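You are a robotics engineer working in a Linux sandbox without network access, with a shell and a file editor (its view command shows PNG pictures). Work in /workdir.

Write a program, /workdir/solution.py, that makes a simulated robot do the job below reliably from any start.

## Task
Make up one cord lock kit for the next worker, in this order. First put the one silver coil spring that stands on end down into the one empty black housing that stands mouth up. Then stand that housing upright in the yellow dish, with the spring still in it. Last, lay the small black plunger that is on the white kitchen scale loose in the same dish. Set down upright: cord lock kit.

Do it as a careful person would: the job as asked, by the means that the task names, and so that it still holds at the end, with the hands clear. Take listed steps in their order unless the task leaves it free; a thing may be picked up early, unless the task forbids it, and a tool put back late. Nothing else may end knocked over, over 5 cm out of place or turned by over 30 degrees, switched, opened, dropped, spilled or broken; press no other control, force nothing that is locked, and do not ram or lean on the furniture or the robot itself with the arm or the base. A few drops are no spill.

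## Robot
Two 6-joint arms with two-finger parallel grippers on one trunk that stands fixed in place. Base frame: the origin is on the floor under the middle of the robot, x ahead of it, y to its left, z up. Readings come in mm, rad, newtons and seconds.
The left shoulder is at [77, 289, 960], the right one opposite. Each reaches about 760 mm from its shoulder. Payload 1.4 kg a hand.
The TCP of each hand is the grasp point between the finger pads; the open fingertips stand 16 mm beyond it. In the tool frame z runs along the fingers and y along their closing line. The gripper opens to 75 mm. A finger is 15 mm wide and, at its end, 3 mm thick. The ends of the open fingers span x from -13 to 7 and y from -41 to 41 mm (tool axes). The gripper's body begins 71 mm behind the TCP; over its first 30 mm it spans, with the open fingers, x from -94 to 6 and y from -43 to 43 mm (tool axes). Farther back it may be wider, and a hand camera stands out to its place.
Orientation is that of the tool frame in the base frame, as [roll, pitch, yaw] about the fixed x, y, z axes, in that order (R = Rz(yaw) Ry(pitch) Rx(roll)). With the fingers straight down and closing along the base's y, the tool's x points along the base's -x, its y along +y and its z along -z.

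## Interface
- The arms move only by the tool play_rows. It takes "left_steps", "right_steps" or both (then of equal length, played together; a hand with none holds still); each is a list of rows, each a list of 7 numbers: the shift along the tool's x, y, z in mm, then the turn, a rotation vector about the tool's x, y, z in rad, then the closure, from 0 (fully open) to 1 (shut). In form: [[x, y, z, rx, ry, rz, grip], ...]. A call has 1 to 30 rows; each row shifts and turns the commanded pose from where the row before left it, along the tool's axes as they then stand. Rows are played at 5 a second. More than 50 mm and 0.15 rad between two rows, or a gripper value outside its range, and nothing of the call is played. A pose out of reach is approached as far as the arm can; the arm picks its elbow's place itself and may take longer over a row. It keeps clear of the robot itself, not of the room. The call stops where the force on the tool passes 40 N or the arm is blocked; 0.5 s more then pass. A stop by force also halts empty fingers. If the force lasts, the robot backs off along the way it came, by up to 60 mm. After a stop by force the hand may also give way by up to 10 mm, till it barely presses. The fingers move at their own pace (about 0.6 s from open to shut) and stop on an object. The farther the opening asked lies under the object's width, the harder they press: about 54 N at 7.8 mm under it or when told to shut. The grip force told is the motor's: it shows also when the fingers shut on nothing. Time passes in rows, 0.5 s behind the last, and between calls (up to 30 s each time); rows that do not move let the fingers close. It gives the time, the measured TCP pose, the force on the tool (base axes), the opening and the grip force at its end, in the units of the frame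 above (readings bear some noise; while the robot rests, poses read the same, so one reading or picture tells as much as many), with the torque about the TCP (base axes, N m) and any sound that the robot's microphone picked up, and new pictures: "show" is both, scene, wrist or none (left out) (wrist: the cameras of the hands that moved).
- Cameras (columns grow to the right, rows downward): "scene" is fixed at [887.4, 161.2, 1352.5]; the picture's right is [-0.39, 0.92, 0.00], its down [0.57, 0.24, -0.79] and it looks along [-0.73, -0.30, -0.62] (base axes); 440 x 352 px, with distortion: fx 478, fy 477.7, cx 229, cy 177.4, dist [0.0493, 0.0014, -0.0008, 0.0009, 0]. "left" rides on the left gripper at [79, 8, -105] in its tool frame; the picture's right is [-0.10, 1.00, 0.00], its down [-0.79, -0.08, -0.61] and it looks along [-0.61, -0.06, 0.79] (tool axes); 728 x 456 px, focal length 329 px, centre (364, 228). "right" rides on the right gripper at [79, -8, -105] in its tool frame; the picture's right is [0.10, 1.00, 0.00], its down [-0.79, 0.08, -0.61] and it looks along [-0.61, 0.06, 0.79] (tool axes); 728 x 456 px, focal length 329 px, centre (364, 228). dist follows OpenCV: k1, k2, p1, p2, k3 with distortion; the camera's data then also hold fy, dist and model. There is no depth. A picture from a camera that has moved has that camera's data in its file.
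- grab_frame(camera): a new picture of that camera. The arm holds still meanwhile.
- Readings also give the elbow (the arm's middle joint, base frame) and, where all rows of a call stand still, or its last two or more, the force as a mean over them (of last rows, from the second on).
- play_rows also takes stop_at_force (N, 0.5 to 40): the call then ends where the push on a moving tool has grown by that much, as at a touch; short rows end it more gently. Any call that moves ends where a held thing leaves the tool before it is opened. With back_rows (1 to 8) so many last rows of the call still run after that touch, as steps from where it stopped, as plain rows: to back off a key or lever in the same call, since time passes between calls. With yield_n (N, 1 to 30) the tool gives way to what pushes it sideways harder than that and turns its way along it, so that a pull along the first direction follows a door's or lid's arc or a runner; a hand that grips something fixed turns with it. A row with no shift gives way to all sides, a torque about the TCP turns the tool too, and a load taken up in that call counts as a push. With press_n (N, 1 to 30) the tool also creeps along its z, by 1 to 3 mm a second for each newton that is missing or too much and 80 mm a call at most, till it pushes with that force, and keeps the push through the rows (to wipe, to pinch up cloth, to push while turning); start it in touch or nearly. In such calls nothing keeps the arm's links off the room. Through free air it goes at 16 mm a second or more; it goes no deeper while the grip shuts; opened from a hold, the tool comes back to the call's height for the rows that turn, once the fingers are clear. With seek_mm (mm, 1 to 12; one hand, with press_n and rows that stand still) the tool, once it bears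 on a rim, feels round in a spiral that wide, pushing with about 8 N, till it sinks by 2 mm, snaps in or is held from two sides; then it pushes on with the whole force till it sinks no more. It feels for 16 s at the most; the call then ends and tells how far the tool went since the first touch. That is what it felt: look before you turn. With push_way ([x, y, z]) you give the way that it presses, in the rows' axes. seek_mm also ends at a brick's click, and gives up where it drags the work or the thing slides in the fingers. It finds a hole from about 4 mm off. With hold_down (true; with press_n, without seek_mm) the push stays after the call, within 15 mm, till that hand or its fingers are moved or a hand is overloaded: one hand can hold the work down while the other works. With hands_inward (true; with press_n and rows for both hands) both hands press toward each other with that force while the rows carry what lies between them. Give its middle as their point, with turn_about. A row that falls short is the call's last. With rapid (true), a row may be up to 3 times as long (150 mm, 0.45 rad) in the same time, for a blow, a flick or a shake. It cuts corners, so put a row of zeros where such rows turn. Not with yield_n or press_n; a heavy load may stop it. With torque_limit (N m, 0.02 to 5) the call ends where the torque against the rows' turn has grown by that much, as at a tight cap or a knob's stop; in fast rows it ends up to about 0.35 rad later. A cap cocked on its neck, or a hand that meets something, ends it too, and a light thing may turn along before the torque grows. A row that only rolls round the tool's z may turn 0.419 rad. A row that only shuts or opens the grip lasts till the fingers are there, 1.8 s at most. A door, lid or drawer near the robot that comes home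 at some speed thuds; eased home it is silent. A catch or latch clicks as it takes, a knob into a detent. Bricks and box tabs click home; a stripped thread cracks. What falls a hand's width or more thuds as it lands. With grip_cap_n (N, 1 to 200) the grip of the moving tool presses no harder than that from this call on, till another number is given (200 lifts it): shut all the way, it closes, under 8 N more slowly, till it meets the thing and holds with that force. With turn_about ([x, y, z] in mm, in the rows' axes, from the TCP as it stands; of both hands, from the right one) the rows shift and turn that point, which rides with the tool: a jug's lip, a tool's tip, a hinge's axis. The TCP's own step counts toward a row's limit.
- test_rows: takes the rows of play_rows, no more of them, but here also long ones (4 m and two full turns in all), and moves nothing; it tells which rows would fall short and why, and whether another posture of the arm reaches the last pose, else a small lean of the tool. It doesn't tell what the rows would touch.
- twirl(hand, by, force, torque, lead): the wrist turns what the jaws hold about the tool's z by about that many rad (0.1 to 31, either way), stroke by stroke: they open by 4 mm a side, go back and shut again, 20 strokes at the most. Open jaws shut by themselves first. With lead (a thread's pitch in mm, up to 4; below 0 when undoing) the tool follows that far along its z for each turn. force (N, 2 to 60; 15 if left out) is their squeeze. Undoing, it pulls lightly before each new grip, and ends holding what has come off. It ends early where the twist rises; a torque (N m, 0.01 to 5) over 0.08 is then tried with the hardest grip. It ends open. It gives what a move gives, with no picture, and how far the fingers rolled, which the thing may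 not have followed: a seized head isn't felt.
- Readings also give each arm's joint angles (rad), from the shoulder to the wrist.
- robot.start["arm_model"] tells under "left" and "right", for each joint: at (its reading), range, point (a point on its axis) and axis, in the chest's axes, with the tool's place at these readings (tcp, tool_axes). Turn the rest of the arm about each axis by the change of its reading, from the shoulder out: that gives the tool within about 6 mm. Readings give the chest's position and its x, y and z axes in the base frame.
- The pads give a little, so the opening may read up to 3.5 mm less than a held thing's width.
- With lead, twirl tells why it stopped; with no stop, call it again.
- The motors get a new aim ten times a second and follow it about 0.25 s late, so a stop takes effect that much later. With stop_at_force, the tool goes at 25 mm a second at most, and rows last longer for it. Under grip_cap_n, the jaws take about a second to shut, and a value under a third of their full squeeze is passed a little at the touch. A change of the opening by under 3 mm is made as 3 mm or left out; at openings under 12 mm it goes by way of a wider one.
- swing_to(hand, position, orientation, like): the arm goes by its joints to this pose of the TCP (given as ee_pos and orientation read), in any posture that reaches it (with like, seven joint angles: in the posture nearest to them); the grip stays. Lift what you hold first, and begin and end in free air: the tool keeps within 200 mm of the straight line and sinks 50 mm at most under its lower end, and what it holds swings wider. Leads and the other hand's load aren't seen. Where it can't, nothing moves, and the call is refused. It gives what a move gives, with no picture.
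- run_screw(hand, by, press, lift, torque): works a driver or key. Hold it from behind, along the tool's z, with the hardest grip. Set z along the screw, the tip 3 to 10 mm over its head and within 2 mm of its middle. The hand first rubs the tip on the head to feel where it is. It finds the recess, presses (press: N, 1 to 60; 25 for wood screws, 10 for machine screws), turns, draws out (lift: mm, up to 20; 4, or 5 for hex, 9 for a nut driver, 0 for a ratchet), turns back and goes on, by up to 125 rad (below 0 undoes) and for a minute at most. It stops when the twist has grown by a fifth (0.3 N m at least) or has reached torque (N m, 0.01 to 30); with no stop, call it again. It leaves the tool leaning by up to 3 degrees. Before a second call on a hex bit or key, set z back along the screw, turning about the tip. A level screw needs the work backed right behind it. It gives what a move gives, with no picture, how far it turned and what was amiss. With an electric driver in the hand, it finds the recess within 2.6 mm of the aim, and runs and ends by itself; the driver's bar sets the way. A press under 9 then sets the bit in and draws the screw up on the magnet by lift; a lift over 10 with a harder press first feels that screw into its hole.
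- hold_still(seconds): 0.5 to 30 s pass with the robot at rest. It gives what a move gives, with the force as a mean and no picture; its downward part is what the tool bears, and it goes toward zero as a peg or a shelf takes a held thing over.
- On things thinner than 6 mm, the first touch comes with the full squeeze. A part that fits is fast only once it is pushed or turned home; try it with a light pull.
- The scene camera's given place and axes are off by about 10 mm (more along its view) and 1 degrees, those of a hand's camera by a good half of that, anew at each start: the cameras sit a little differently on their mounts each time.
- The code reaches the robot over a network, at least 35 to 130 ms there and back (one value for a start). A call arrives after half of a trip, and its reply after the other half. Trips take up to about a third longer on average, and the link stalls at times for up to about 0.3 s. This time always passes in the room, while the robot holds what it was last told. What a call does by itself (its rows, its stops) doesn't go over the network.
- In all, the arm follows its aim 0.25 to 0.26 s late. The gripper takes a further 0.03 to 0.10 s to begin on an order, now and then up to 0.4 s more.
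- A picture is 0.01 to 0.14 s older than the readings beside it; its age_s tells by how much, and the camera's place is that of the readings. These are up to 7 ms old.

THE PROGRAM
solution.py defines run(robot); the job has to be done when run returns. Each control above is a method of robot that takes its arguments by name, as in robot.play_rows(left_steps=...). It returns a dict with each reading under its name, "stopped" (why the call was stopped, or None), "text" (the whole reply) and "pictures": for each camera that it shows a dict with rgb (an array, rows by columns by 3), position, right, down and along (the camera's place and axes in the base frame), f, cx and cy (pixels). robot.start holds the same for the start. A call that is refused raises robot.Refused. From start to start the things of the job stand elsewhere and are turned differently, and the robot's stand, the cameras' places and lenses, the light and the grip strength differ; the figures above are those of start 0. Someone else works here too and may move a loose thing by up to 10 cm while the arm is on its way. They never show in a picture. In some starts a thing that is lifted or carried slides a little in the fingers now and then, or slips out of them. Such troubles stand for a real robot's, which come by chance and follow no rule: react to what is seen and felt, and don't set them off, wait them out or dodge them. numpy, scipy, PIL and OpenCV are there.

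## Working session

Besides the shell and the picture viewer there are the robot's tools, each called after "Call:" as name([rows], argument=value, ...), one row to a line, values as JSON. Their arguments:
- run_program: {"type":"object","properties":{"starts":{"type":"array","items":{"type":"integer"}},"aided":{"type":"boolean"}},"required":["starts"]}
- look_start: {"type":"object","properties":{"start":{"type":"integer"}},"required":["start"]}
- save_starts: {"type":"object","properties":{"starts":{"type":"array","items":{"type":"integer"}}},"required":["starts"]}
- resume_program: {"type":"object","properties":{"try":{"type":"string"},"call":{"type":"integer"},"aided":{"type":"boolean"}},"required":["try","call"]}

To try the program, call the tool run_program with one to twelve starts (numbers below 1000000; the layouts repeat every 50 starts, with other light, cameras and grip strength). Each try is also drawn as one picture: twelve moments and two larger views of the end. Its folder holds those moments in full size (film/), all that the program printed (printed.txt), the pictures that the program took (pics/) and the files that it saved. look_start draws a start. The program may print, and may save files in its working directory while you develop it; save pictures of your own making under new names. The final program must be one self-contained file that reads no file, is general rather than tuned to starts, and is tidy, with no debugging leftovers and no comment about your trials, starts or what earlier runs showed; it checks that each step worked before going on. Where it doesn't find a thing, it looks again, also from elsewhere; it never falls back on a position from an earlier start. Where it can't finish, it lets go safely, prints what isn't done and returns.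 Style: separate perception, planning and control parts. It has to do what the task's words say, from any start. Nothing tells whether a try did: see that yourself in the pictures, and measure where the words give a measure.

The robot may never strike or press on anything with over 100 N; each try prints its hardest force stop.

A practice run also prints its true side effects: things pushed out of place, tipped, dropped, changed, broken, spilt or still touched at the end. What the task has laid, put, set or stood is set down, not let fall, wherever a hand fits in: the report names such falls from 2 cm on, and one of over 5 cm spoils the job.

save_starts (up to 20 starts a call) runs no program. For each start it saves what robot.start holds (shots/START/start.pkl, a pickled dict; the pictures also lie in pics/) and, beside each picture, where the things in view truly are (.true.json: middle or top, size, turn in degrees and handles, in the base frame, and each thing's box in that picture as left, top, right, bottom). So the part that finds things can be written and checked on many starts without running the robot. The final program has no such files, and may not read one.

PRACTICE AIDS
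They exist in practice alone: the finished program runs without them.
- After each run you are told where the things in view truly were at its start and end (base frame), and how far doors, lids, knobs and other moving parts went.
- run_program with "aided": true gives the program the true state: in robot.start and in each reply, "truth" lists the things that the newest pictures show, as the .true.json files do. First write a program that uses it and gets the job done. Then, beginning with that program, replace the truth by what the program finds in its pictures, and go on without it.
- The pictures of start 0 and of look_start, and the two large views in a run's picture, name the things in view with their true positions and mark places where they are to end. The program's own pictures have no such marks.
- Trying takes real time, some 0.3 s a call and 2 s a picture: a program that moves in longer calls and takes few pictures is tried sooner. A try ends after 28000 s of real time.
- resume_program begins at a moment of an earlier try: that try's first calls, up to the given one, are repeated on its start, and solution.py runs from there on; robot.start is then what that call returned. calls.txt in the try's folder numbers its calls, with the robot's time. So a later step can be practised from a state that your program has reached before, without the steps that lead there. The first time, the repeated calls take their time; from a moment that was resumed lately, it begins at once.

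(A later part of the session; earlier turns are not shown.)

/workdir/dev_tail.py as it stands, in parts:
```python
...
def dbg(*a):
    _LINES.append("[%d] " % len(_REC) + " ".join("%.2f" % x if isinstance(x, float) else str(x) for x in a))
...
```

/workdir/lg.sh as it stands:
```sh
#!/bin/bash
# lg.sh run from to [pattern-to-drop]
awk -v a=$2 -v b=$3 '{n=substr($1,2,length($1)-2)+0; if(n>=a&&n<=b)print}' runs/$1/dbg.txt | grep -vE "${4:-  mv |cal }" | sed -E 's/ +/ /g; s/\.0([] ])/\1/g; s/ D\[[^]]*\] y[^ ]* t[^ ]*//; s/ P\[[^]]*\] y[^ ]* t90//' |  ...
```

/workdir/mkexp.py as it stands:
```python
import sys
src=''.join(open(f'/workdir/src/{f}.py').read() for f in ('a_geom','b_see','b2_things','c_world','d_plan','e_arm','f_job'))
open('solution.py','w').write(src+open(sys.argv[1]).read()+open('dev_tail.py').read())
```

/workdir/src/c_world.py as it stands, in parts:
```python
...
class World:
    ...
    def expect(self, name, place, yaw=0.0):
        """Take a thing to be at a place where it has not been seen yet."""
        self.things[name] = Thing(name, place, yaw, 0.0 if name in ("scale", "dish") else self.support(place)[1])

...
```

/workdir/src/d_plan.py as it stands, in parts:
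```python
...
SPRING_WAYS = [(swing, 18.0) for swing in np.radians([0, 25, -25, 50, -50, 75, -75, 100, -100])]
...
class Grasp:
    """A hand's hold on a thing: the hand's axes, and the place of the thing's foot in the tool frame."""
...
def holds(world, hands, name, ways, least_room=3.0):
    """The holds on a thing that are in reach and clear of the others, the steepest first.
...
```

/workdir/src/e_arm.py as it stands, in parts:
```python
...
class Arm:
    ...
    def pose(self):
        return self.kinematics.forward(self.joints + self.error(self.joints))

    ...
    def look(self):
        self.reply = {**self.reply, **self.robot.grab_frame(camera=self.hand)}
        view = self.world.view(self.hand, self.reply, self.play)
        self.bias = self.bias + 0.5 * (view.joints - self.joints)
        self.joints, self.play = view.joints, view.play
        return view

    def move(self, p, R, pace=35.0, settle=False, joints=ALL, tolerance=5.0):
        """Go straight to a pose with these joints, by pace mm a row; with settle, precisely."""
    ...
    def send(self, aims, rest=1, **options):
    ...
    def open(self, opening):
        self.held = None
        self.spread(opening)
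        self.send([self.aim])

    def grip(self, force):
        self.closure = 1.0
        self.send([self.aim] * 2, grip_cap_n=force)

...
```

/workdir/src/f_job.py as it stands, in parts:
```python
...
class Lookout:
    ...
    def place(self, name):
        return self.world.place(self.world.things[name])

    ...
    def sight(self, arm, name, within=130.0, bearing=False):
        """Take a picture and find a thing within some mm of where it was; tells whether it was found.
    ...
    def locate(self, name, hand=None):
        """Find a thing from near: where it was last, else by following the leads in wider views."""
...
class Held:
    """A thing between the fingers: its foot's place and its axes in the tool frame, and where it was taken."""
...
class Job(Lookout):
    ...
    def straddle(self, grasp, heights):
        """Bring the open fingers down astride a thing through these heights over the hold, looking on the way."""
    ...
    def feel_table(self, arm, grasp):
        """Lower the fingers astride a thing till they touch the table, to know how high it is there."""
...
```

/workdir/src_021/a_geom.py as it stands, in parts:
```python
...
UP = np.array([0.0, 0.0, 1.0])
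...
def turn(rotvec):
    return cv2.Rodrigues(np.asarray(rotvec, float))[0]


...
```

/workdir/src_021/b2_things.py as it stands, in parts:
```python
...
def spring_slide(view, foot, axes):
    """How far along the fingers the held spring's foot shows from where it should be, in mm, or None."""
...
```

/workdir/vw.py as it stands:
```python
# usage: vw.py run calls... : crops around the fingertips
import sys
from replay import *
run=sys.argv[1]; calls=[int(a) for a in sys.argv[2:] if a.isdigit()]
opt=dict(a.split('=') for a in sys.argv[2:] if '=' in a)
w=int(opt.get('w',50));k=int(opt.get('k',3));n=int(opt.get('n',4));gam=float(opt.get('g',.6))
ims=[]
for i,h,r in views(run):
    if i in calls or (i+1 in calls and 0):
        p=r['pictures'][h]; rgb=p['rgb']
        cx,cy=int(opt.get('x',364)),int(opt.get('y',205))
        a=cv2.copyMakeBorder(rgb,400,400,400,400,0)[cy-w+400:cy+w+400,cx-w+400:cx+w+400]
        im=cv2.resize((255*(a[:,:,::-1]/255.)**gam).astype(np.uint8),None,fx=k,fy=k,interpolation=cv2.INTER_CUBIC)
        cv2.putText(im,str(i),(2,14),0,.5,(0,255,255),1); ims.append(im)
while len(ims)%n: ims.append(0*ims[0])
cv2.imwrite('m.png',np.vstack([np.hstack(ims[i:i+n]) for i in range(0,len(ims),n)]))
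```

Call:
run_program(starts=[108,122,116,119,114,101], aided=true)

```text
start 108: the program ran to its end; ended at 463 s after 241 calls; force stops 0; side effects: spring is still touched; picture: runs/027_start108/film.png
truly, at the start (base frame, mm): coil spring middle [344.0, -158.0, 758.0], turned -25.0 degrees; housing pocket top [456.0, -158.0, 752.0], turned -114.0 degrees; cord lock housing with spring middle [456.0, -158.0, 762.0], turned -114.0 degrees; yellow dish top [681.0, -128.0, 757.0], turned 164.0 degrees; cord lock plunger middle [416.0, 11.0, 771.0], turned 90.0 degrees; kitchen scale middle [450.0, 41.0, 759.0], turned 90.0 degrees; kitchen scale tare button middle [536.0, 96.0, 769.0], slid to -0.0 (shut 0.0, open 2.0); hand brush middle [750.0, -249.0, 789.0], turned 180.0 degrees; bottle cap middle [650.0, 191.0, 940.0], turned 90.0 degrees; yellow parts dish middle [681.0, -128.0, 769.0], turned 164.0 degrees; green drinking bottle middle [650.0, 191.0, 849.0], turned 90.0 degrees
truly, at the end (base frame, mm): coil spring middle [458.0, -158.0, 803.0], turned -27.0 degrees; housing pocket top [456.0, -158.0, 752.0], turned -162.0 degrees; cord lock housing with spring middle [456.0, -158.0, 762.0], turned -162.0 degrees; yellow dish top [681.0, -128.0, 757.0], turned 164.0 degrees; cord lock plunger middle [416.0, 11.0, 771.0], turned 90.0 degrees; kitchen scale middle [450.0, 41.0, 759.0], turned 90.0 degrees; yellow parts dish middle [681.0, -128.0, 769.0], turned 164.0 degrees; kitchen scale tare button middle [536.0, 96.0, 769.0], slid to -0.0 (shut 0.0, open 2.0); hand brush middle [750.0, -249.0, 789.0], turned 180.0 degrees; green drinking bottle middle [650.0, 191.0, 849.0], turned 90.0 degrees; bottle cap middle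 [650.0, 191.0, 940.0], turned 90.0 degrees
truly, parts that move: kitchen scale tare button slides from 0 (shut) to 2 (open) mm: -0 at the start, -0 to -0 on the way, -0 at the end

start 122: the program ran to its end; ended at 457 s after 261 calls; force stops 0; side effects: spring is still touched; picture: runs/027_start122/film.png
truly, at the start (base frame, mm): coil spring middle [511.0, -130.0, 758.0], turned 90.0 degrees; housing pocket top [425.0, -85.0, 752.0], turned 152.0 degrees; cord lock housing with spring middle [425.0, -85.0, 762.0], turned 152.0 degrees; yellow dish top [669.0, -76.0, 757.0], turned -22.0 degrees; cord lock plunger middle [547.0, 70.0, 771.0], turned 90.0 degrees; kitchen scale middle [581.0, 100.0, 759.0], turned 90.0 degrees; kitchen scale tare button middle [667.0, 155.0, 769.0], slid to -0.0 (shut 0.0, open 2.0); yellow parts dish middle [669.0, -76.0, 769.0], turned -22.0 degrees
truly, at the end (base frame, mm): coil spring middle [427.0, -84.0, 806.0], turned 45.0 degrees; housing pocket top [425.0, -85.0, 752.0], turned -149.0 degrees; cord lock housing with spring middle [425.0, -85.0, 762.0], turned -149.0 degrees; yellow dish top [669.0, -76.0, 757.0], turned -22.0 degrees; cord lock plunger middle [547.0, 70.0, 771.0], turned 90.0 degrees; kitchen scale middle [581.0, 100.0, 759.0], turned 90.0 degrees; yellow parts dish middle [669.0, -76.0, 769.0], turned -22.0 degrees; kitchen scale tare button middle [667.0, 155.0, 769.0], slid to -0.0 (shut 0.0, open 2.0); cord lock housing middle [615.0, 477.0, 756.0], turned 79.0 degrees; cord lock plunger middle [606.0, 505.0, 753.0], turned 119.0 degrees; cord lock plunger middle [608.0, 526.0, 755.0], turned 146.0 degrees; cord lock plunger middle [624.0, 501.0, 759.0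], turned -11.0 degrees; cord lock plunger middle [630.0, 459.0, 753.0], turned 169.0 degrees; cord lock plunger middle [624.0, 501.0, 753.0], turned -74.0 degrees; cord lock housing middle [640.0, 440.0, 756.0], turned 119.0 degrees; hand brush middle [881.0, -190.0, 789.0], turned 180.0 degrees
truly, parts that move: kitchen scale tare button slides from 0 (shut) to 2 (open) mm: -0 at the start, -0 to -0 on the way, -0 at the end

start 116: the program ran to its end; ended at 272 s after 133 calls; force stops 0; side effects: none; picture: runs/027_start116/film.png
truly, at the start (base frame, mm): coil spring middle [426.0, -119.0, 758.0], turned -59.0 degrees; housing pocket top [559.0, -20.0, 752.0], turned 90.0 degrees; cord lock housing with spring middle [559.0, -20.0, 762.0], turned 90.0 degrees; yellow dish top [702.0, -33.0, 757.0], turned -79.0 degrees; cord lock plunger middle [545.0, 120.0, 771.0], turned 90.0 degrees; kitchen scale middle [579.0, 150.0, 759.0], turned 90.0 degrees; kitchen scale tare button middle [665.0, 205.0, 769.0], slid to -0.0 (shut 0.0, open 2.0)
truly, at the end (base frame, mm): coil spring middle [447.0, -110.0, 753.0], turned 116.0 degrees; housing pocket top [563.0, -20.0, 752.0], turned 28.0 degrees; cord lock housing with spring middle [563.0, -20.0, 762.0], turned 28.0 degrees; yellow dish top [702.0, -33.0, 757.0], turned -79.0 degrees; cord lock plunger middle [545.0, 120.0, 771.0], turned 90.0 degrees; cord lock housing middle [615.0, 527.0, 756.0], turned 79.0 degrees; cord lock plunger middle [606.0, 556.0, 753.0], turned 119.0 degrees; cord lock plunger middle [630.0, 509.0, 753.0], turned 169.0 degrees; cord lock housing middle [640.0, 490.0, 756.0], turned 119.0 degrees; kitchen scale middle [579.0, 150.0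, 759.0], turned 90.0 degrees; cord lock plunger middle [624.0, 551.0, 759.0], turned -11.0 degrees; cord lock plunger middle [608.0, 576.0, 755.0], turned 146.0 degrees; cord lock plunger middle [624.0, 551.0, 753.0], turned -74.0 degrees
truly, parts that move: kitchen scale tare button slides from 0 (shut) to 2 (open) mm: -0 at the start, -0 to -0 on the way, -0 at the end
96 the grip did not get the spring right
130 the spring was not found
Not done: the spring was not found

start 119: the program ran to its end; ended at 537 s after 273 calls; force stops 0; side effects: spring is still touched; picture: runs/027_start119/film.png
truly, at the start (base frame, mm): coil spring middle [402.0, -263.0, 758.0], turned 117.0 degrees; housing pocket top [429.0, -17.0, 752.0], turned 169.0 degrees; cord lock housing with spring middle [429.0, -17.0, 762.0], turned 169.0 degrees; yellow dish top [652.0, -78.0, 757.0], turned -152.0 degrees; cord lock plunger middle [490.0, 70.0, 771.0], turned 90.0 degrees; kitchen scale middle [524.0, 100.0, 759.0], turned 90.0 degrees; kitchen scale tare button middle [610.0, 155.0, 769.0], slid to -0.0 (shut 0.0, open 2.0); yellow parts dish middle [652.0, -78.0, 769.0], turned -152.0 degrees; hand brush middle [824.0, -190.0, 789.0], turned 180.0 degrees; green drinking bottle middle [724.0, 250.0, 849.0], turned 90.0 degrees
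truly, at the end (base frame, mm): coil spring middle [336.0, 29.0, 799.0], turned 160.0 degrees; housing pocket top [337.0, 28.0, 752.0], turned -129.0 degrees; cord lock housing with spring middle [337.0, 28.0, 762.0], turned -129.0 degrees; yellow dish top [652.0, -78.0, 757.0], turned -152.0 degrees; cord lock plunger middle [490.0, 70.0, 771.0], turned 90.0 degrees; kitchen scale middle [524.0, 100.0, 759.0], turned 90.0 degrees; kitchen scale tare button middle [610.0, 155.0, 769.0], slid to -0.0 (shut 0.0, open 2.0); yellow parts dish middle [652.0, -78.0, 769.0], turned -152.0 degrees; green drinking bottle middle [724.0, 250.0, 849.0], turned 90.0 degrees
truly, parts that move: kitchen scale tare button slides from 0 (shut) to 2 (open) mm: -0 at the start, -0 to -0 on the way, -0 at the end
126 the grip did not get the spring right

start 114: the program ran to its end; ended at 445 s after 231 calls; force stops 0; side effects: spring is still touched; picture: runs/027_start114/film.png
truly, at the start (base frame, mm): coil spring middle [458.0, -169.0, 758.0], turned -61.0 degrees; housing pocket top [446.0, -63.0, 752.0], turned 61.0 degrees; cord lock housing with spring middle [446.0, -63.0, 762.0], turned 61.0 degrees; yellow dish top [718.0, -25.0, 757.0], turned -168.0 degrees; cord lock plunger middle [561.0, 120.0, 771.0], turned 90.0 degrees; kitchen scale middle [595.0, 150.0, 759.0], turned 90.0 degrees; kitchen scale tare button middle [681.0, 205.0, 769.0], slid to -0.0 (shut 0.0, open 2.0); yellow parts dish middle [718.0, -25.0, 769.0], turned -168.0 degrees
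truly, at the end (base frame, mm): coil spring middle [452.0, -61.0, 806.0], turned -57.0 degrees; housing pocket top [449.0, -63.0, 752.0], turned 33.0 degrees; cord lock housing with spring middle [449.0, -63.0, 762.0], turned 33.0 degrees; yellow dish top [718.0, -25.0, 757.0], turned -168.0 degrees; cord lock plunger middle [561.0, 120.0, 771.0], turned 90.0 degrees; kitchen scale middle [595.0, 150.0, 759.0], turned 90.0 degrees; yellow parts dish middle [718.0, -25.0, 769.0], turned -168.0 degrees; kitchen scale tare button middle [681.0, 205.0, 769.0], slid to -0.0 (shut 0.0, open 2.0); hand brush middle [895.0, -140.0, 789.0], turned 180.0 degrees
truly, parts that move: kitchen scale tare button slides from 0 (shut) to 2 (open) mm: -0 at the start, -0 to -0 on the way, -0 at the end

start 101: the program ran to its end; ended at 568 s after 304 calls; force stops 0; side effects: none; picture: runs/027_start101/film.png
truly, at the start (base frame, mm): coil spring middle [468.0, -225.0, 758.0], turned -161.0 degrees; housing pocket top [393.0, -80.0, 752.0], turned -117.0 degrees; cord lock housing with spring middle [393.0, -80.0, 762.0], turned -117.0 degrees; yellow dish top [533.0, -80.0, 757.0], turned 167.0 degrees; cord lock plunger middle [481.0, 70.0, 771.0], turned 90.0 degrees; kitchen scale middle [515.0, 100.0, 759.0], turned 90.0 degrees; yellow parts dish middle [533.0, -80.0, 769.0], turned 167.0 degrees; kitchen scale tare button middle [601.0, 155.0, 769.0], slid to -0.0 (shut 0.0, open 2.0); bottle cap middle [715.0, 250.0, 940.0], turned 90.0 degrees; green drinking bottle middle [715.0, 250.0, 849.0], turned 90.0 degrees
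truly, at the end (base frame, mm): coil spring middle [405.0, -76.0, 758.0], turned -149.0 degrees; housing pocket top [397.0, -80.0, 758.0], turned -149.0 degrees; cord lock housing with spring middle [405.0, -76.0, 760.0], turned -149.0 degrees; yellow dish top [533.0, -80.0, 757.0], turned 167.0 degrees; cord lock plunger middle [481.0, 70.0, 771.0], turned 90.0 degrees; kitchen scale middle [515.0, 100.0, 759.0], turned 90.0 degrees
truly, parts that move: kitchen scale tare button slides from 0 (shut) to 2 (open) mm: -0 at the start, -0 to -0 on the way, -0 at the end
97 the grip did not get the spring right
278 the right arm was stopped: stopped in row 6 (right hand): the held thing left the tool; the commanded pose is now the measured one
302 the spring was not found
Not done: the spring was not found
```

```bash
cd /workdir && for s in 116 119 101; do echo == $s; n=$(grep -m1 TROUBLE runs/027_start$s/dbg.txt | sed -E 's/^\[([0-9]+)\].*/\1/'); ./lg.sh 027_start$s $((n-10)) $((n+8)) "cal "; done
```

```text
== 116
[86] see spring [-1.2 0.8 -0] 0 0.19
[86] felt 0.23 747.05 [-0.2 0.3 0.2]
[87] mv r 4 True lag [-0.7 -4.2 -3.1 1.3 -2.3 -1.2] miss [-2.2 0.9 -1.2]
[88] see spring [ 0.9 -0.5 -0] 0 0.19
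[88] take spring miss [ 2.3 -1.6 1.5]
[89] mv r 1 True lag [ 0.7 -7.1 -0.8 4.4 2.5 2.3] miss [-0.6 0.8 -1.2]
[90] see spring [ 0.1 -0.5 -0] 0 0.15
[90] take spring miss [ 1 -1 1]
[91] mv r 1 True lag [ 0.7 -7.5 -5 5.4 0.7 1.9] miss [-2 0.4 -2.1]
[92] see spring [-0.3 0.7 -0] 0 0.13
[92] take spring miss [2 0.4 2.3]
[93] mv r 1 True lag [-0.1 -3 -4 2 -2.6 -2] miss [-1.2 0.2 0.1]
[94] see spring [ 0.2 -0.6 -0] 0 0.12
[94] take spring miss [ 1.3 -0.8 -0.3]
[94] truth S[ 426 -119 758] y-59 t0 H[563 -20 762] y28 t0
[95] gripped spring 0.00 0.40 [ 8.5 -0 28.1]
[96] TROUBLE the grip did not get the spring right
[97] truth S[ 447 -110 753] y116 t90 H[563 -20 762] y28 t0
[98] mv r 3 False lag [ 0.5 -13.4 -11.5 13.8 0.6 1] miss [0.7 0.3 1]
[99] mv r 4 False lag [ 4.6 18 -15.4 9 -1.5 2.2] miss [-0.1 -1.4 3.5]
[100] see housing [-0.4 1.6 0] 28 0.81 glint 0.47
[101] mv r 4 False lag [ -1.6 -15.7 0.4 3 -7.9 -3.6] miss [ 1.2 -0.7 2.9]
[102] see housing [ 1.6 -1.9 0] 27 0.76 glint 0.50
[103] mv r 5 False lag [ -0.3 -23.4 8.4 10.7 7.2 4.9] miss [ 1.2 -0.2 -2.3]
[104] see spring [16.1 4.2 -0] 0 0.46
== 119
[116] see spring [ 0.3 0.1 -0] 0 0.20
[117] mv r 3 True lag [ 0 1.4 -3.9 2.6 1.2 -1.2] miss [0.8 0.1 0.4]
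[118] see spring [-0.5 -0.2 -0] 0 0.27
[119] mv r 3 True lag [-0.6 -3.9 -3.5 0.1 -0 -1.9] miss [-0.7 0.1 -1.1]
[120] mv r 9 False lag [ -1.6 19.3 9.8 -18.1 0 -0.9] miss [0.9 0.3 4]
[120] feel spring -1.95 [-0.6 0 5.1]
[121] see spring [-0.7 0.6 -0] 0 0.30
[121] felt -0.83 747.42 [ 0.5 0.3 -2.2]
[122] mv r 3 True lag [-0.9 0.3 -6.5 1.3 -1.5 -6.1] miss [-0.7 0.1 -0.1]
[123] see spring [0.8 0 0] 0 0.27
[123] take spring miss [ 0.9 -0.2 0.5]
[123] truth S[ 402 -263 758] y117 t0 H[340 33 762] y-129 t0
[124] gripped spring 5.40 7.40 [-0.5 -0 27]
[125] stayed -0.28 3.35
[125] truth S[ 400 -263 759] y117 t1 H[340 33 762] y-129 t0
[126] TROUBLE the grip did not get the spring right
[127] truth S[ 400 -263 758] y117 t0 H[340 33 762] y-129 t0
[128] mv r 3 False lag [ -0.8 -15.6 -5.9 5.4 -0.9 -2.3] miss [ 1.5 -0 -0]
[129] mv r 9 False lag [ 6.7 20.1 -17.2 7.9 2.4 -0.9] miss [-0.1 -1.5 2.2]
[130] see housing [-0.4 0.3 0] 50 0.76 glint 0.42
[131] mv r 7 False lag [ 4 -11.7 5.7 -3.9 0.3 -4.8] miss [1.2 0 0.9]
[132] see housing [0.2 0.4 0] 50 0.63 glint 0.42
[133] mv r 14 False lag [ -0.5 -3.3 -18.9 8.9 0 7.7] miss [-0.9 -1.9 1.1]
[134] see spring [-2.3 -0.9 0] 0 0.45
== 101
[87] mv r 3 True lag [-0.6 -5.8 1.8 0 -3.7 2.5] miss [ 0.2 0.1 -1]
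[88] see spring [ 0.7 0.5 -0] 0 0.16
[88] take spring miss [0.4 0.2 0.9]
[89] mv r 1 True lag [ 0.9 -4.7 -4.9 1 -0.2 0.8] miss [-1.8 0.1 -1.6]
[90] see spring [-0.2 -0.9 -0] 0 0.48
[90] take spring miss [ 1.5 -0.8 1.5]
[91] mv r 1 True lag [-0.1 -3.7 -5.7 -1.7 -0.6 1.3] miss [-2.1 0.4 -0.9]
[92] see spring [ 0.3 0.7 -0] 0 0.16
[92] take spring miss [2.2 0.1 1]
[93] mv r 1 True lag [ 0.1 -4.6 -0.5 2.4 -1.8 -0.3] miss [ 1 0.1 -0.3]
[94] see spring [ 0.1 0.3 -0] 0 0.20
[94] take spring miss [-0.7 0.4 0.3]
[94] truth S[ 468 -225 758] y-161 t0 H[395 -80 762] y-147 t0
[95] gripped spring 5.30 7.80 [ 1.3 0 27.2]
[96] stayed -1.46 -3.76
[96] truth S[ 468 -226 759] y-166 t0 H[395 -80 762] y-147 t0
[97] TROUBLE the grip did not get the spring right
[98] truth S[ 468 -226 758] y-166 t0 H[395 -80 762] y-147 t0
[99] mv r 3 False lag [ 1 -12.9 -13.9 12.4 -0.4 1.4] miss [ 0.5 -0.1 -0.3]
[100] mv r 5 False lag [ 2.7 12.2 -15.5 11.7 2.7 -2.2] miss [-0.1 0.7 -0.2]
[101] see housing [-0.3 -0 0] 34 0.83 glint 0.44
[102] mv r 7 False lag [ 4.2 -16.5 5.4 -5.6 -1 -8.4] miss [-0.4 0.3 -0.3]
[103] see housing [1.6 1 0] 34 0.77 glint 0.44
[104] mv r 10 False lag [ 3 13.2 -10.1 8.8 -1.5 10.8] miss [ 0.9 -2.1 1.4]
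[105] see spring [ 0.3 -1.2 -0] 0 0.41
```

```bash
cd /workdir && for s in 108 122 119 114 101; do echo == $s; grep -E "stayed" runs/027_start$s/dbg.txt; grep -B1 -E "ENTRY|BACK|DEEP|NOHOVER" runs/027_start$s/dbg.txt | grep -v "^--" | sed -E 's/ +/ /g; s/\.0([] ])/\1/g; s/ D\[[^]]*\] y[^ ]* t[^ ]*//; s/ P\[[^]]*\] y[^ ]* t90//; s/ y-?[0-9]+//g; s/truth//' | paste - - | cut -c1-110 | sed -E 's/\t\[[0-9]+\]//'; done
```

```text
== 108
[97] stayed -2.51 -2.82
[109]  S[ 458 -158 780] t0 H[ 457 -158 762] t0 ENTRY True 0 0.54 -0.17 -3.12
[113]  S[ 458 -158 772] t0 H[ 457 -158 762] t0 DEEP True 0 0.05 -0.11 -11.49
[115]  S[ 458 -158 776] t0 H[ 457 -158 762] t0 BACK True 1.30 0.11 -0.16 -6.22
[117]  S[ 461 -157 774] t1 H[ 458 -158 762] t5 DEEP False 1.30 3.10 -0.22 -9.74
[119]  S[ 457 -158 777] t0 H[ 456 -158 762] t0 BACK True 0.70 -0.38 -0.18 -5.52
[121]  S[ 458 -158 773] t1 H[ 456 -158 762] t0 DEEP True 0.70 0.01 -0.12 -10.45
[123]  S[ 455 -159 777] t0 H[ 456 -158 762] t0 BACK True -1.30 -2.64 -0.29 -6.39
[125]  S[ 458 -158 774] t1 H[ 456 -158 762] t1 DEEP False -1.30 0.50 -0.09 -9.69
[136]  S[ 458 -158 779] t1 H[ 456 -158 762] t0 ENTRY True 0 0.89 0.25 -4.05
[140]  S[ 458 -158 774] t2 H[ 457 -158 762] t2 DEEP False 0 1.26 -0.23 -9.82
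[142]  S[ 455 -159 777] t1 H[ 456 -158 762] t0 BACK False 0.00 -2.07 0.43 -5.55
[153]  S[ 458 -158 781] t2 H[ 456 -158 762] t0 ENTRY True 0 0.47 0.13 -2.83
[155]  S[ 457 -158 773] t2 H[ 456 -158 762] t0 DEEP True 0 -0.33 0.28 -10.62
[157]  S[ 458 -157 778] t2 H[ 456 -158 762] t0 BACK True 0.00 0.97 0.33 -4.23
[159]  S[ 457 -158 772] t2 H[ 456 -158 762] t0 DEEP True 0.00 -0.72 -0.07 -11.01
[161]  S[ 457 -158 778] t1 H[ 456 -158 762] t0 BACK True 0.70 -0.44 -0.12 -4.76
[165]  S[ 460 -157 774] t2 H[ 458 -158 762] t7 DEEP False 0.70 2.57 -0.09 -10.08
[167]  S[ 457 -158 777] t2 H[ 456 -158 762] t0 BACK True 1.30 -0.49 0.18 -5.57
[171]  S[ 460 -157 774] t2 H[ 458 -158 762] t7 DEEP True 1.30 3.09 -0.17 -10.37
[184]  S[ 458 -157 779] t2 H[ 456 -158 762] t0 ENTRY True 0 0.75 0.30 -3.40
[186]  S[ 458 -157 774] t2 H[ 456 -158 762] t0 DEEP False 0 0.97 0.28 -8.49
[188]  S[ 455 -159 776] t2 H[ 456 -158 762] t0 BACK False 0.00 -2.37 0.11 -5.22
[203]  S[ 458 -158 779] t3 H[ 456 -158 762] t0 ENTRY True 0 0.27 0.22 -3.39
[205]  S[ 457 -158 772] t3 H[ 456 -158 762] t0 DEEP True 0 -0.13 0.09 -10.48
[207]  S[ 457 -158 776] t2 H[ 456 -158 762] t0 BACK True 0.00 -0.69 0.39 -4.99
[209]  S[ 458 -157 774] t3 H[ 456 -158 762] t1 DEEP False 0.00 1.44 0.35 -8.62
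[211]  S[ 455 -159 775] t2 H[ 456 -158 762] t0 BACK False 0.00 -3.06 0.35 -6.95
[222]  S[ 458 -158 779] t2 H[ 456 -158 762] t0 ENTRY True 0 0.61 0.03 -3.32
[224]  S[ 458 -157 774] t2 H[ 456 -158 762] t0 DEEP False 0 1.33 -0.20 -8.59
[226]  S[ 455 -159 776] t2 H[ 456 -158 762] t0 BACK True -1.30 -2.56 0.10 -4.72
[228]  S[ 457 -158 774] t2 H[ 459 -157 762] t0 DEEP False -1.30 -0.09 0.08 -8.22
[230]  S[ 458 -158 777] t2 H[ 459 -157 762] t0 BACK True 1.30 0.52 -0.12 -4.69
[234]  S[ 459 -157 771] t2 H[ 459 -157 762] t0 DEEP True 1.30 2.21 0.10 -10.78
[236]  S[ 455 -159 777] t2 H[ 457 -158 762] t0 BACK True -1.30 -1.94 0.32 -4.54
[238]  S[ 456 -158 772] t2 H[ 457 -158 762] t0 DEEP True -1.30 -1.47 0.06 -10.35
== 122
[97] stayed -0.54 -1.50
[109]  S[427 -84 780] t0 H[426 -84 762] t0 ENTRY True 0 0.86 -0.12 -3.22
[111]  S[428 -83 774] t1 H[426 -84 762] t0 DEEP False 0 2.50 -0.07 -9.87
[113]  S[426 -84 777] t1 H[426 -84 762] t0 BACK True 1.30 0.80 0.22 -5.14
[115]  S[426 -84 772] t1 H[426 -84 762] t0 DEEP True 1.30 -0.12 0.16 -11.65
[117]  S[428 -83 778] t1 H[426 -84 762] t0 BACK True 0.70 1.98 0.73 -4.69
[119]  S[428 -83 774] t1 H[426 -84 762] t2 DEEP False 0.70 2.82 -0.21 -9.75
[121]  S[427 -84 776] t1 H[426 -84 762] t0 BACK False -1.30 1.20 -0.02 -5.94
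[132]  S[426 -84 780] t1 H[426 -84 762] t0 ENTRY True 0 0.02 -0.78 -3.08
[136]  S[427 -83 774] t1 H[426 -84 762] t0 DEEP False 0 1.95 -0.69 -9.01
[138]  S[425 -85 778] t1 H[426 -85 762] t0 BACK True 0.00 -0.27 -0.92 -4.82
[142]  S[427 -84 774] t2 H[426 -85 762] t0 DEEP True 0.00 1.19 -1.16 -10.27
[144]  S[424 -85 778] t2 H[426 -85 762] t0 BACK True 0.00 -1.19 -0.74 -4.81
[146]  S[425 -85 772] t1 H[426 -85 762] t0 DEEP True 0.00 -1.36 -0.82 -11.87
[148]  S[426 -84 778] t1 H[426 -85 762] t0 BACK True 0.70 0.26 -0.31 -4.68
[152]  S[427 -83 774] t2 H[426 -85 762] t0 DEEP False 0.70 1.43 -0.89 -10.04
[163]  S[426 -85 778] t1 H[426 -85 762] t0 ENTRY True 0 -0.44 0.02 -5.28
[167]  S[429 -83 773] t4 H[427 -84 762] t8 DEEP False 0 2.78 0.04 -10.30
[169]  S[425 -85 777] t4 H[426 -85 762] t0 BACK False 1.30 -1.38 0.16 -5.48
[180]  S[426 -84 780] t4 H[426 -85 762] t0 ENTRY True 0 0.20 -0.48 -3.92
[184]  S[428 -83 774] t5 H[426 -84 762] t2 DEEP False 0 2.35 0.44 -9.11
[186]  S[424 -85 778] t4 H[426 -85 762] t0 BACK True 0.00 -1.58 0.22 -4.84
[188]  S[428 -83 774] t5 H[426 -84 762] t3 DEEP False 0.00 2.31 -0.18 -9.49
[190]  S[424 -85 778] t4 H[426 -85 762] t0 BACK True 0.00 -1.51 -0.18 -3.80
[194]  S[425 -85 773] t5 H[426 -85 762] t0 DEEP True 0.00 -0.43 -0.20 -10.50
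[196]  S[425 -85 777] t5 H[426 -85 762] t0 BACK True 0.00 -0.45 0.25 -4.83
[200]  S[427 -84 774] t6 H[426 -85 762] t0 DEEP False 0.00 1.93 0.44 -9.32
[211]  S[427 -84 780] t4 H[426 -85 762] t0 ENTRY True 0 0.83 -0.63 -3.33
[215]  S[426 -84 773] t4 H[426 -85 762] t0 DEEP True 0 -0.42 -0.98 -10.67
[217]  S[425 -85 779] t4 H[425 -85 762] t0 BACK True -1.30 -1.07 -0.24 -3.08
[221]  S[426 -84 774] t5 H[425 -85 762] t0 DEEP False -1.30 0.79 -1.10 -9.48
[223]  S[427 -84 778] t5 H[426 -85 762] t2 BACK True 1.30 1.26 -0.23 -4.04
[225]  S[428 -83 775] t5 H[426 -84 762] t6 DEEP False 1.30 2.20 -1.18 -8.62
[227]  S[425 -85 778] t5 H[425 -85 762] t0 BACK True -1.30 -0.42 -0.28 -4.00
[229]  S[426 -84 775] t6 H[425 -85 762] t0 DEEP False -1.30 0.15 -0.86 -8.76
[240]  S[426 -84 779] t5 H[425 -85 762] t0 ENTRY True 0 0.56 -0.74 -4.06
[244]  S[427 -84 774] t5 H[425 -85 762] t0 DEEP True 0 1.11 -0.65 -10.15
[246]  S[425 -85 777] t4 H[425 -85 762] t0 BACK True 0.00 -0.83 -0.72 -4.83
[248]  S[425 -85 772] t4 H[425 -85 762] t0 DEEP True 0.00 -1.40 -0.89 -11.66
[250]  S[425 -85 778] t4 H[425 -85 762] t0 BACK True -0.70 -0.87 -0.26 -4.56
[254]  S[426 -84 774] t5 H[425 -85 762] t1 DEEP True -0.70 0.65 -1.37 -10.26
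[256]  S[424 -85 778] t5 H[425 -85 762] t0 BACK True -1.30 -1.98 -0.74 -4.44
[258]  S[424 -86 773] t4 H[425 -85 762] t0 DEEP True -1.30 -2.55 -1.21 -10.76
== 119
[125] stayed -0.28 3.35
[155] stayed -1.06 -1.40
[167]  S[339 33 779] t1 H[340 33 762] t0 ENTRY True 0 -0.63 -0.28 -4.09
[171]  S[339 32 772] t0 H[340 33 762] t1 DEEP True 0 -0.85 -0.25 -11.51
[173]  S[341 35 779] t0 H[340 33 762] t0 BACK True 1.30 2.45 -0.07 -3.34
[177]  S[342 36 773] t2 H[341 34 762] t9 DEEP False 1.30 4.45 -0.41 -10.12
[179]  S[340 34 777] t2 H[340 33 762] t0 BACK True 0.70 1.64 0.30 -6.05
[181]  S[339 32 772] t2 H[339 33 762] t1 DEEP True 0.70 -0.28 -0.15 -11.41
[183]  S[336 29 776] t1 H[338 31 762] t1 BACK False -1.30 -5.27 -0.27 -6.88
[192]  S[338 31 778] t1 H[338 31 762] t0 ENTRY True 0 -0.63 -0.03 -3.72
[196]  S[338 32 772] t0 H[338 31 762] t1 DEEP False 0 1.22 -0.36 -10.02
[198]  S[336 29 776] t1 H[337 30 762] t0 BACK False 0.00 -2.81 -0.24 -4.44
[215]  S[337 30 777] t1 H[337 30 762] t0 ENTRY True 0 -1.20 -0.68 -4.19
[219]  S[337 30 772] t0 H[337 30 762] t1 DEEP False 0 0.13 -0.65 -9.11
[221]  S[336 29 774] t1 H[337 30 762] t0 BACK True 0.00 -1.38 -0.47 -5.91
[223]  S[339 32 773] t0 H[338 30 762] t5 DEEP False 0.00 2.08 -0.64 -8.32
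[225]  S[337 30 774] t1 H[337 30 762] t0 BACK True 0.70 -0.97 -0.48 -6.56
[229]  S[338 31 772] t0 H[338 30 762] t1 DEEP False 0.70 1.40 -0.55 -9.20
[231]  S[338 31 775] t0 H[338 30 762] t0 BACK True 1.30 0.85 -0.29 -5.36
[233]  S[338 31 772] t0 H[338 30 762] t1 DEEP False 1.30 1.29 -0.62 -8.82
[244]  S[339 32 778] t0 H[338 30 762] t0 ENTRY True 0 1.07 -0.10 -3.38
[248]  S[338 31 772] t0 H[338 30 762] t1 DEEP False 0 -0.30 -0.55 -9.35
[250]  S[337 29 774] t0 H[338 30 762] t0 BACK False 0.00 -2.08 0.09 -6.23
[261]  S[341 35 781] t1 H[338 31 762] t10 ENTRY False 0 4.89 -0.35 -0.02
[270]  S[336 29 782] t1 H[336 28 762] t3 ENTRY False 0 -1.05 0.07 1.65
== 114
[91] stayed -1.98 -0.59
[101]  S[450 -62 780] t0 H[449 -62 762] t0 ENTRY True 0 0.56 -0.61 -3.43
[105]  S[450 -62 772] t1 H[450 -62 762] t0 DEEP True 0 0.95 -0.45 -10.89
[107]  S[451 -62 776] t0 H[450 -62 762] t0 BACK True 1.30 1.57 -0.49 -6.66
[109]  S[450 -62 772] t1 H[450 -62 762] t2 DEEP True 1.30 1.03 -0.94 -11.36
[111]  S[453 -60 779] t1 H[451 -62 762] t2 BACK False 0.70 4.55 -0.31 -3.41
[122]  S[450 -62 779] t0 H[450 -62 762] t0 ENTRY True 0 -0.34 -0.10 -5.16
[126]  S[453 -60 774] t1 H[451 -61 762] t4 DEEP False 0 3.37 -0.08 -9.73
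[128]  S[450 -62 777] t1 H[450 -62 762] t0 BACK True -1.30 0.05 -0.12 -5.71
[130]  S[448 -63 772] t1 H[450 -62 762] t0 DEEP True -1.30 -2.17 -0.30 -11.70
[132]  S[451 -61 779] t1 H[450 -62 762] t0 BACK True 0.00 0.99 0.14 -4.54
[136]  S[452 -61 774] t3 H[450 -62 762] t0 DEEP False 0.00 1.81 -0.02 -9.89
[138]  S[448 -63 776] t2 H[450 -62 762] t0 BACK False 0.00 -2.95 -0.19 -6.93
[149]  S[450 -62 780] t2 H[450 -62 762] t0 ENTRY True 0 0.10 -0.16 -3.88
[151]  S[450 -62 773] t2 H[450 -62 762] t0 DEEP True 0 -0.07 -0.33 -10.81
[153]  S[450 -62 776] t1 H[450 -62 762] t0 BACK True 0.70 0.42 -0.20 -6.26
[157]  S[450 -62 772] t1 H[450 -62 762] t0 DEEP True 0.70 0.29 -0.76 -11.44
[159]  S[452 -61 778] t1 H[450 -62 762] t1 BACK True 1.30 2.56 -0.51 -4.44
[161]  S[453 -60 773] t4 H[451 -61 762] t8 DEEP False 1.30 3.40 -0.09 -10.58
[163]  S[451 -61 775] t4 H[450 -62 762] t0 BACK True 0.00 1.72 -0.30 -7.40
[165]  S[451 -61 773] t4 H[450 -62 762] t1 DEEP False 0.00 1.80 -0.68 -10.40
[178]  S[452 -61 781] t4 H[450 -62 762] t0 ENTRY True 0 1.88 -0.33 -3.09
[180]  S[450 -62 772] t4 H[450 -62 762] t1 DEEP True 0 -0.16 -0.92 -11.87
[182]  S[450 -62 776] t3 H[450 -62 762] t0 BACK True 0.00 -0.39 -0.50 -7.01
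[184]  S[452 -61 774] t5 H[450 -62 762] t0 DEEP True 0.00 1.58 -1.17 -10.63
[186]  S[449 -63 776] t5 H[450 -62 762] t0 BACK False 0.00 -2.02 -1.08 -6.92
[197]  S[450 -62 779] t5 H[450 -62 762] t0 ENTRY True 0 -0.39 -0.41 -4.40
[199]  S[451 -62 774] t5 H[450 -62 762] t0 DEEP True 0 0.19 -0.37 -10.62
[201]  S[446 -65 775] t4 H[448 -63 762] t1 BACK False -1.30 -6.00 -0.07 -8.24
[212]  S[449 -62 779] t5 H[449 -63 762] t0 ENTRY True 0 0.01 -0.65 -4.58
[214]  S[452 -61 773] t6 H[450 -62 762] t7 DEEP False 0 2.95 -0.60 -10.01
[216]  S[449 -62 775] t6 H[449 -63 762] t0 BACK True 1.30 0.01 -0.56 -7.90
[218]  S[453 -60 774] t6 H[451 -62 763] t12 DEEP False 1.30 4.49 -1.02 -9.51
[220]  S[447 -64 776] t6 H[449 -63 762] t0 BACK True -1.30 -1.85 -0.29 -6.56
[222]  S[447 -64 772] t6 H[449 -63 762] t0 DEEP True -1.30 -2.71 -0.18 -11.21
[224]  S[450 -62 779] t6 H[449 -63 762] t0 BACK True 0.00 0.12 0.18 -4.52
[228]  S[450 -62 773] t7 H[449 -63 762] t0 DEEP True 0.00 0.95 -0.81 -10.19
== 101
[96] stayed -1.46 -3.76
[124] stayed -0.62 -1.31
[142]  S[395 -80 779] t0 H[395 -80 762] t0 ENTRY True 0 -0.50 -0.30 -3.09
[144]  S[395 -80 772] t0 H[395 -80 762] t0 DEEP True 0 0.31 -0.18 -10.12
[146]  S[396 -79 777] t0 H[395 -80 762] t0 BACK True 1.30 1.96 0.11 -4.39
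[148]  S[399 -78 774] t1 H[396 -79 762] t6 DEEP False 1.30 4.07 0.04 -8.37
[150]  S[397 -79 775] t2 H[395 -79 762] t0 BACK True 0.70 2.14 0.10 -6.45
[152]  S[397 -79 771] t2 H[395 -79 762] t0 DEEP True 0.70 1.68 -0.33 -11.35
[154]  S[394 -81 776] t2 H[394 -80 762] t0 BACK True -1.30 -1.60 -0.00 -4.61
[156]  S[392 -82 774] t0 H[394 -81 762] t1 DEEP False -1.30 -3.21 -0.55 -7.95
[167]  S[394 -80 778] t1 H[394 -81 762] t0 ENTRY True 0 0.07 -0.01 -3.37
[169]  S[395 -80 771] t0 H[394 -81 762] t0 DEEP True 0 0.72 0.19 -10.34
[171]  S[394 -80 775] t0 H[394 -81 762] t0 BACK True 0.00 0.70 -0.04 -5.09
[173]  S[394 -80 771] t0 H[394 -81 762] t0 DEEP True 0.00 0.25 -0.30 -10.72
[175]  S[396 -79 777] t0 H[394 -80 762] t1 BACK False 0.00 2.09 -0.02 -4.05
[188]  S[394 -80 777] t1 H[394 -81 762] t0 ENTRY True 0 0.50 0.56 -4.04
[190]  S[394 -80 771] t0 H[394 -81 762] t0 DEEP True 0 0.68 0.42 -10.19
[192]  S[395 -80 776] t1 H[394 -81 762] t0 BACK True 0.70 1.53 0.49 -3.68
[194]  S[398 -78 773] t1 H[396 -79 763] t13 DEEP False 0.70 5.39 0.48 -7.92
[196]  S[396 -79 776] t1 H[394 -80 762] t0 BACK True 1.30 2.57 0.35 -4.20
[198]  S[395 -80 771] t1 H[394 -80 762] t0 DEEP True 1.30 1.36 0.18 -10.42
[200]  S[391 -82 774] t1 H[392 -81 762] t0 BACK False 0.00 -3.16 -0.06 -5.87
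[209]  S[393 -81 775] t0 H[392 -81 762] t0 ENTRY True 0 0.25 0.23 -4.19
[213]  S[394 -80 769] t4 H[393 -81 762] t0 DEEP True 0 0.53 0.09 -10.32
[215]  S[394 -80 774] t4 H[393 -81 762] t0 BACK True 0.00 0.64 0.17 -3.84
[217]  S[397 -78 772] t10 H[396 -79 763] t18 DEEP False 0.00 3.80 -0.44 -6.68
[219]  S[393 -81 774] t10 H[392 -82 763] t13 BACK True 0.00 -0.20 0.09 -4.64
[221]  S[393 -81 773] t13 H[392 -82 763] t13 DEEP False 0.00 -1.77 0.07 -7.21
[223]  S[395 -80 776] t13 H[393 -81 763] t17 BACK False -1.30 1.13 -0.01 -2.99
[236]  S[398 -78 778] t13 H[395 -80 762] t30 ENTRY True 0 0.81 -0.10 -3.47
[238]  S[399 -78 774] t11 H[395 -80 762] t31 DEEP False 0 1.70 -0.48 -7.71
[240]  S[399 -78 778] t11 H[395 -80 762] t32 BACK True 1.30 1.63 -0.15 -2.82
[242]  S[399 -77 774] t11 H[395 -80 762] t33 DEEP False 1.30 2.19 -0.59 -7.74
[244]  S[396 -79 776] t11 H[394 -81 763] t25 BACK True -1.30 -1.00 -0.11 -5.18
[246]  S[396 -79 774] t11 H[394 -81 762] t25 DEEP False -1.30 -0.83 0.12 -8.25
[248]  S[396 -79 777] t11 H[394 -81 763] t25 BACK True 0.00 -0.65 -0.53 -4.17
[250]  S[397 -79 774] t11 H[394 -81 762] t24 DEEP False 0.00 -0.75 0.03 -8.00
[261]  S[398 -80 777] t10 H[395 -81 763] t27 ENTRY True 0 0.71 0.06 -3.28
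[263]  S[397 -81 772] t5 H[394 -82 763] t24 DEEP False 0 -0.33 -0.20 -8.02
[265]  S[395 -82 774] t5 H[393 -83 763] t16 BACK True -0.70 -2.19 -0.17 -5.89
[267]  S[398 -80 773] t4 H[395 -82 762] t28 DEEP False -0.70 2.12 -0.29 -7.74
[269]  S[396 -81 775] t4 H[394 -82 763] t22 BACK True -1.30 -0.62 -0.16 -4.97
[273]  S[396 -82 770] t3 H[394 -82 763] t17 DEEP False -1.30 -1.20 -0.18 -9.99
[275]  S[398 -80 774] t3 H[396 -82 763] t24 BACK True 1.30 0.87 -0.16 -5.53
[277]  S[398 -80 772] t3 H[395 -82 763] t23 DEEP False 1.30 0.85 -0.49 -7.89
```

```bash
cd /workdir && rm -f m.png && python vw.py runs/027_start116 86 92 94 97 w=45 k=4 n=4 y=195 && cp m.png m1.png && python vw.py runs/027_start119 121 123 125 127 w=45 k=4 n=4 y=195 && python -c "
import cv2,numpy as np
cv2.imwrite('m.png',np.vstack([cv2.imread('m1.png'),cv2.imread('m.png')]))" && python t49.py 027_start116 95 96 2>/dev/null | cut -c1-600; cat t49.py
```

```text
import sys
from replay import *
S,R=load(sys.argv[1])
for i in map(int,sys.argv[2:]):
    n,kw,c=R[i-1]
    print(i,n,{k:(len(v) if isinstance(v,list) else v) for k,v in kw.items()})
    print(c['text'][:900])
```

View /workdir/m.png

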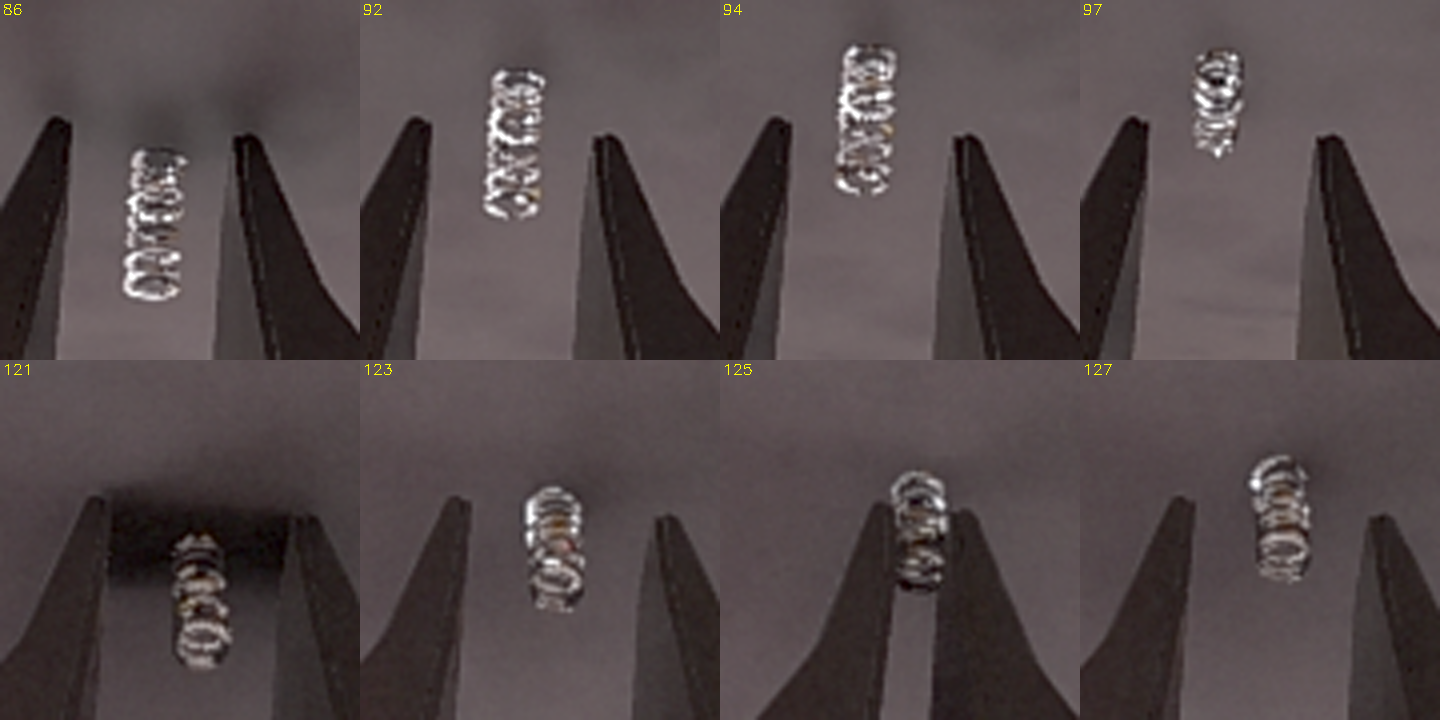

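```bash
cd /workdir && cat > e10.py <<'EOF'
def run(robot):
    global SPRING_HOLD
    job=Job(robot);W=job.world;rs=np.random.RandomState(2)
    job.locate('spring');hand=job.active
    g0=next(holds(W,[hand],'spring',SPRING_WAYS[:1],4.0),None) or next(holds(W,[hand],'spring',SPRING_WAYS,1.0))
    W.expect('housing',np.array([0,0,750.]))
    arm=job.straddle(g0,(22,9,0));job.feel_table(arm,g0)
    for rep in range(6):
      for hold,cap in ((9.5,3),(11.5,3),(9.5,5),(9.5,-3)):
        SPRING_HOLD=hold;g=Grasp(hand,'spring',g0.yaw,g0.pitch,18.)
        for k in range(4):
            arm.move(*g.pose(job.place('spring')),4,settle=True)
            if not job.sight(arm,'spring'): return
            miss=(g.pose(job.place('spring'))[0]-arm.pose()[0])@turn(g.yaw*UP)
            if (np.abs(miss)<[1.8,1,1.5]).all(): break
        th=W.things['spring'];held=Held('spring',job.place('spring'),0,*arm.pose())
        T=lambda:[(t['centre'],t['tilt']) for t in arm.reply['truth'] if t['name']=='coil spring']
        t0=T();before=spring_slide(job.view,held.foot,held.axes);c0=arm.reply['clock']
        if cap>0: arm.grip(cap);w0=f0=0
        else:
            arm.closure=.955;arm.send([arm.aim]*2,grip_cap_n=3);w0,f0=arm.opening,arm.reply[hand+'_finger_force']
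            arm.grip(14)
        w,f=arm.opening,arm.reply[hand+'_finger_force'];c1=arm.reply['clock']
        after=spring_slide(arm.look(),held.foot,held.axes)
        dbg('GRIP',hold,cap,miss,'w',w0,f0,w,f,'dt',c1-c0,'moved',None if None in (before,after) else float(after-before),t0,T())
        arm.open(18)
        lift=th.pose[3];W.expect('spring',job.place('spring'));W.things['spring'].pose[3]=lift
        if not job.sight(arm,'spring'): return
EOF
python mkexp.py e10.py; ./lg.sh 027_start116 22 52 "  mv |cal "
```

```text
[23] see housing NOT FOUND 0.29
[25] see housing [ 20 -28 0] 89 0.80 glint 0.60
[27] see housing [ 1.9 -1.7 0] 89 0.78 glint 0.96
[29] see housing [-2.4 2.1 0] 90 0.80 glint 0.60
[31] see spring [-29.5 -35.2 0] 0 0.38
[33] see spring [0.6 2.1 0] 0 0.16
[35] see spring [-1.5 -0.7 -0] 0 0.32
[37] TURN right [48 62.3] None
[40] see housing [ 3.2 0.1 -1.2] 90 0.71 glint 0.57
[43] see housing [-0.1 -0 -0.2] 90 0.66 glint 0.76
[45] see housing [-0.5 0 0.4] 90 0.55 glint 1.17
[47] see housing [ 0 -0 -0.3] 90 0.59 glint 1.06
[47] take housing miss [ 0.7 -0 -0.5]
[47] truth S[ 426 -119 758] y-59 t0 H[559 -20 762] y90 t0
[48] gripped housing 11.00 24.50 [11.8 -0 20.6]
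[52] set [2.5 0.8 2.4]
```

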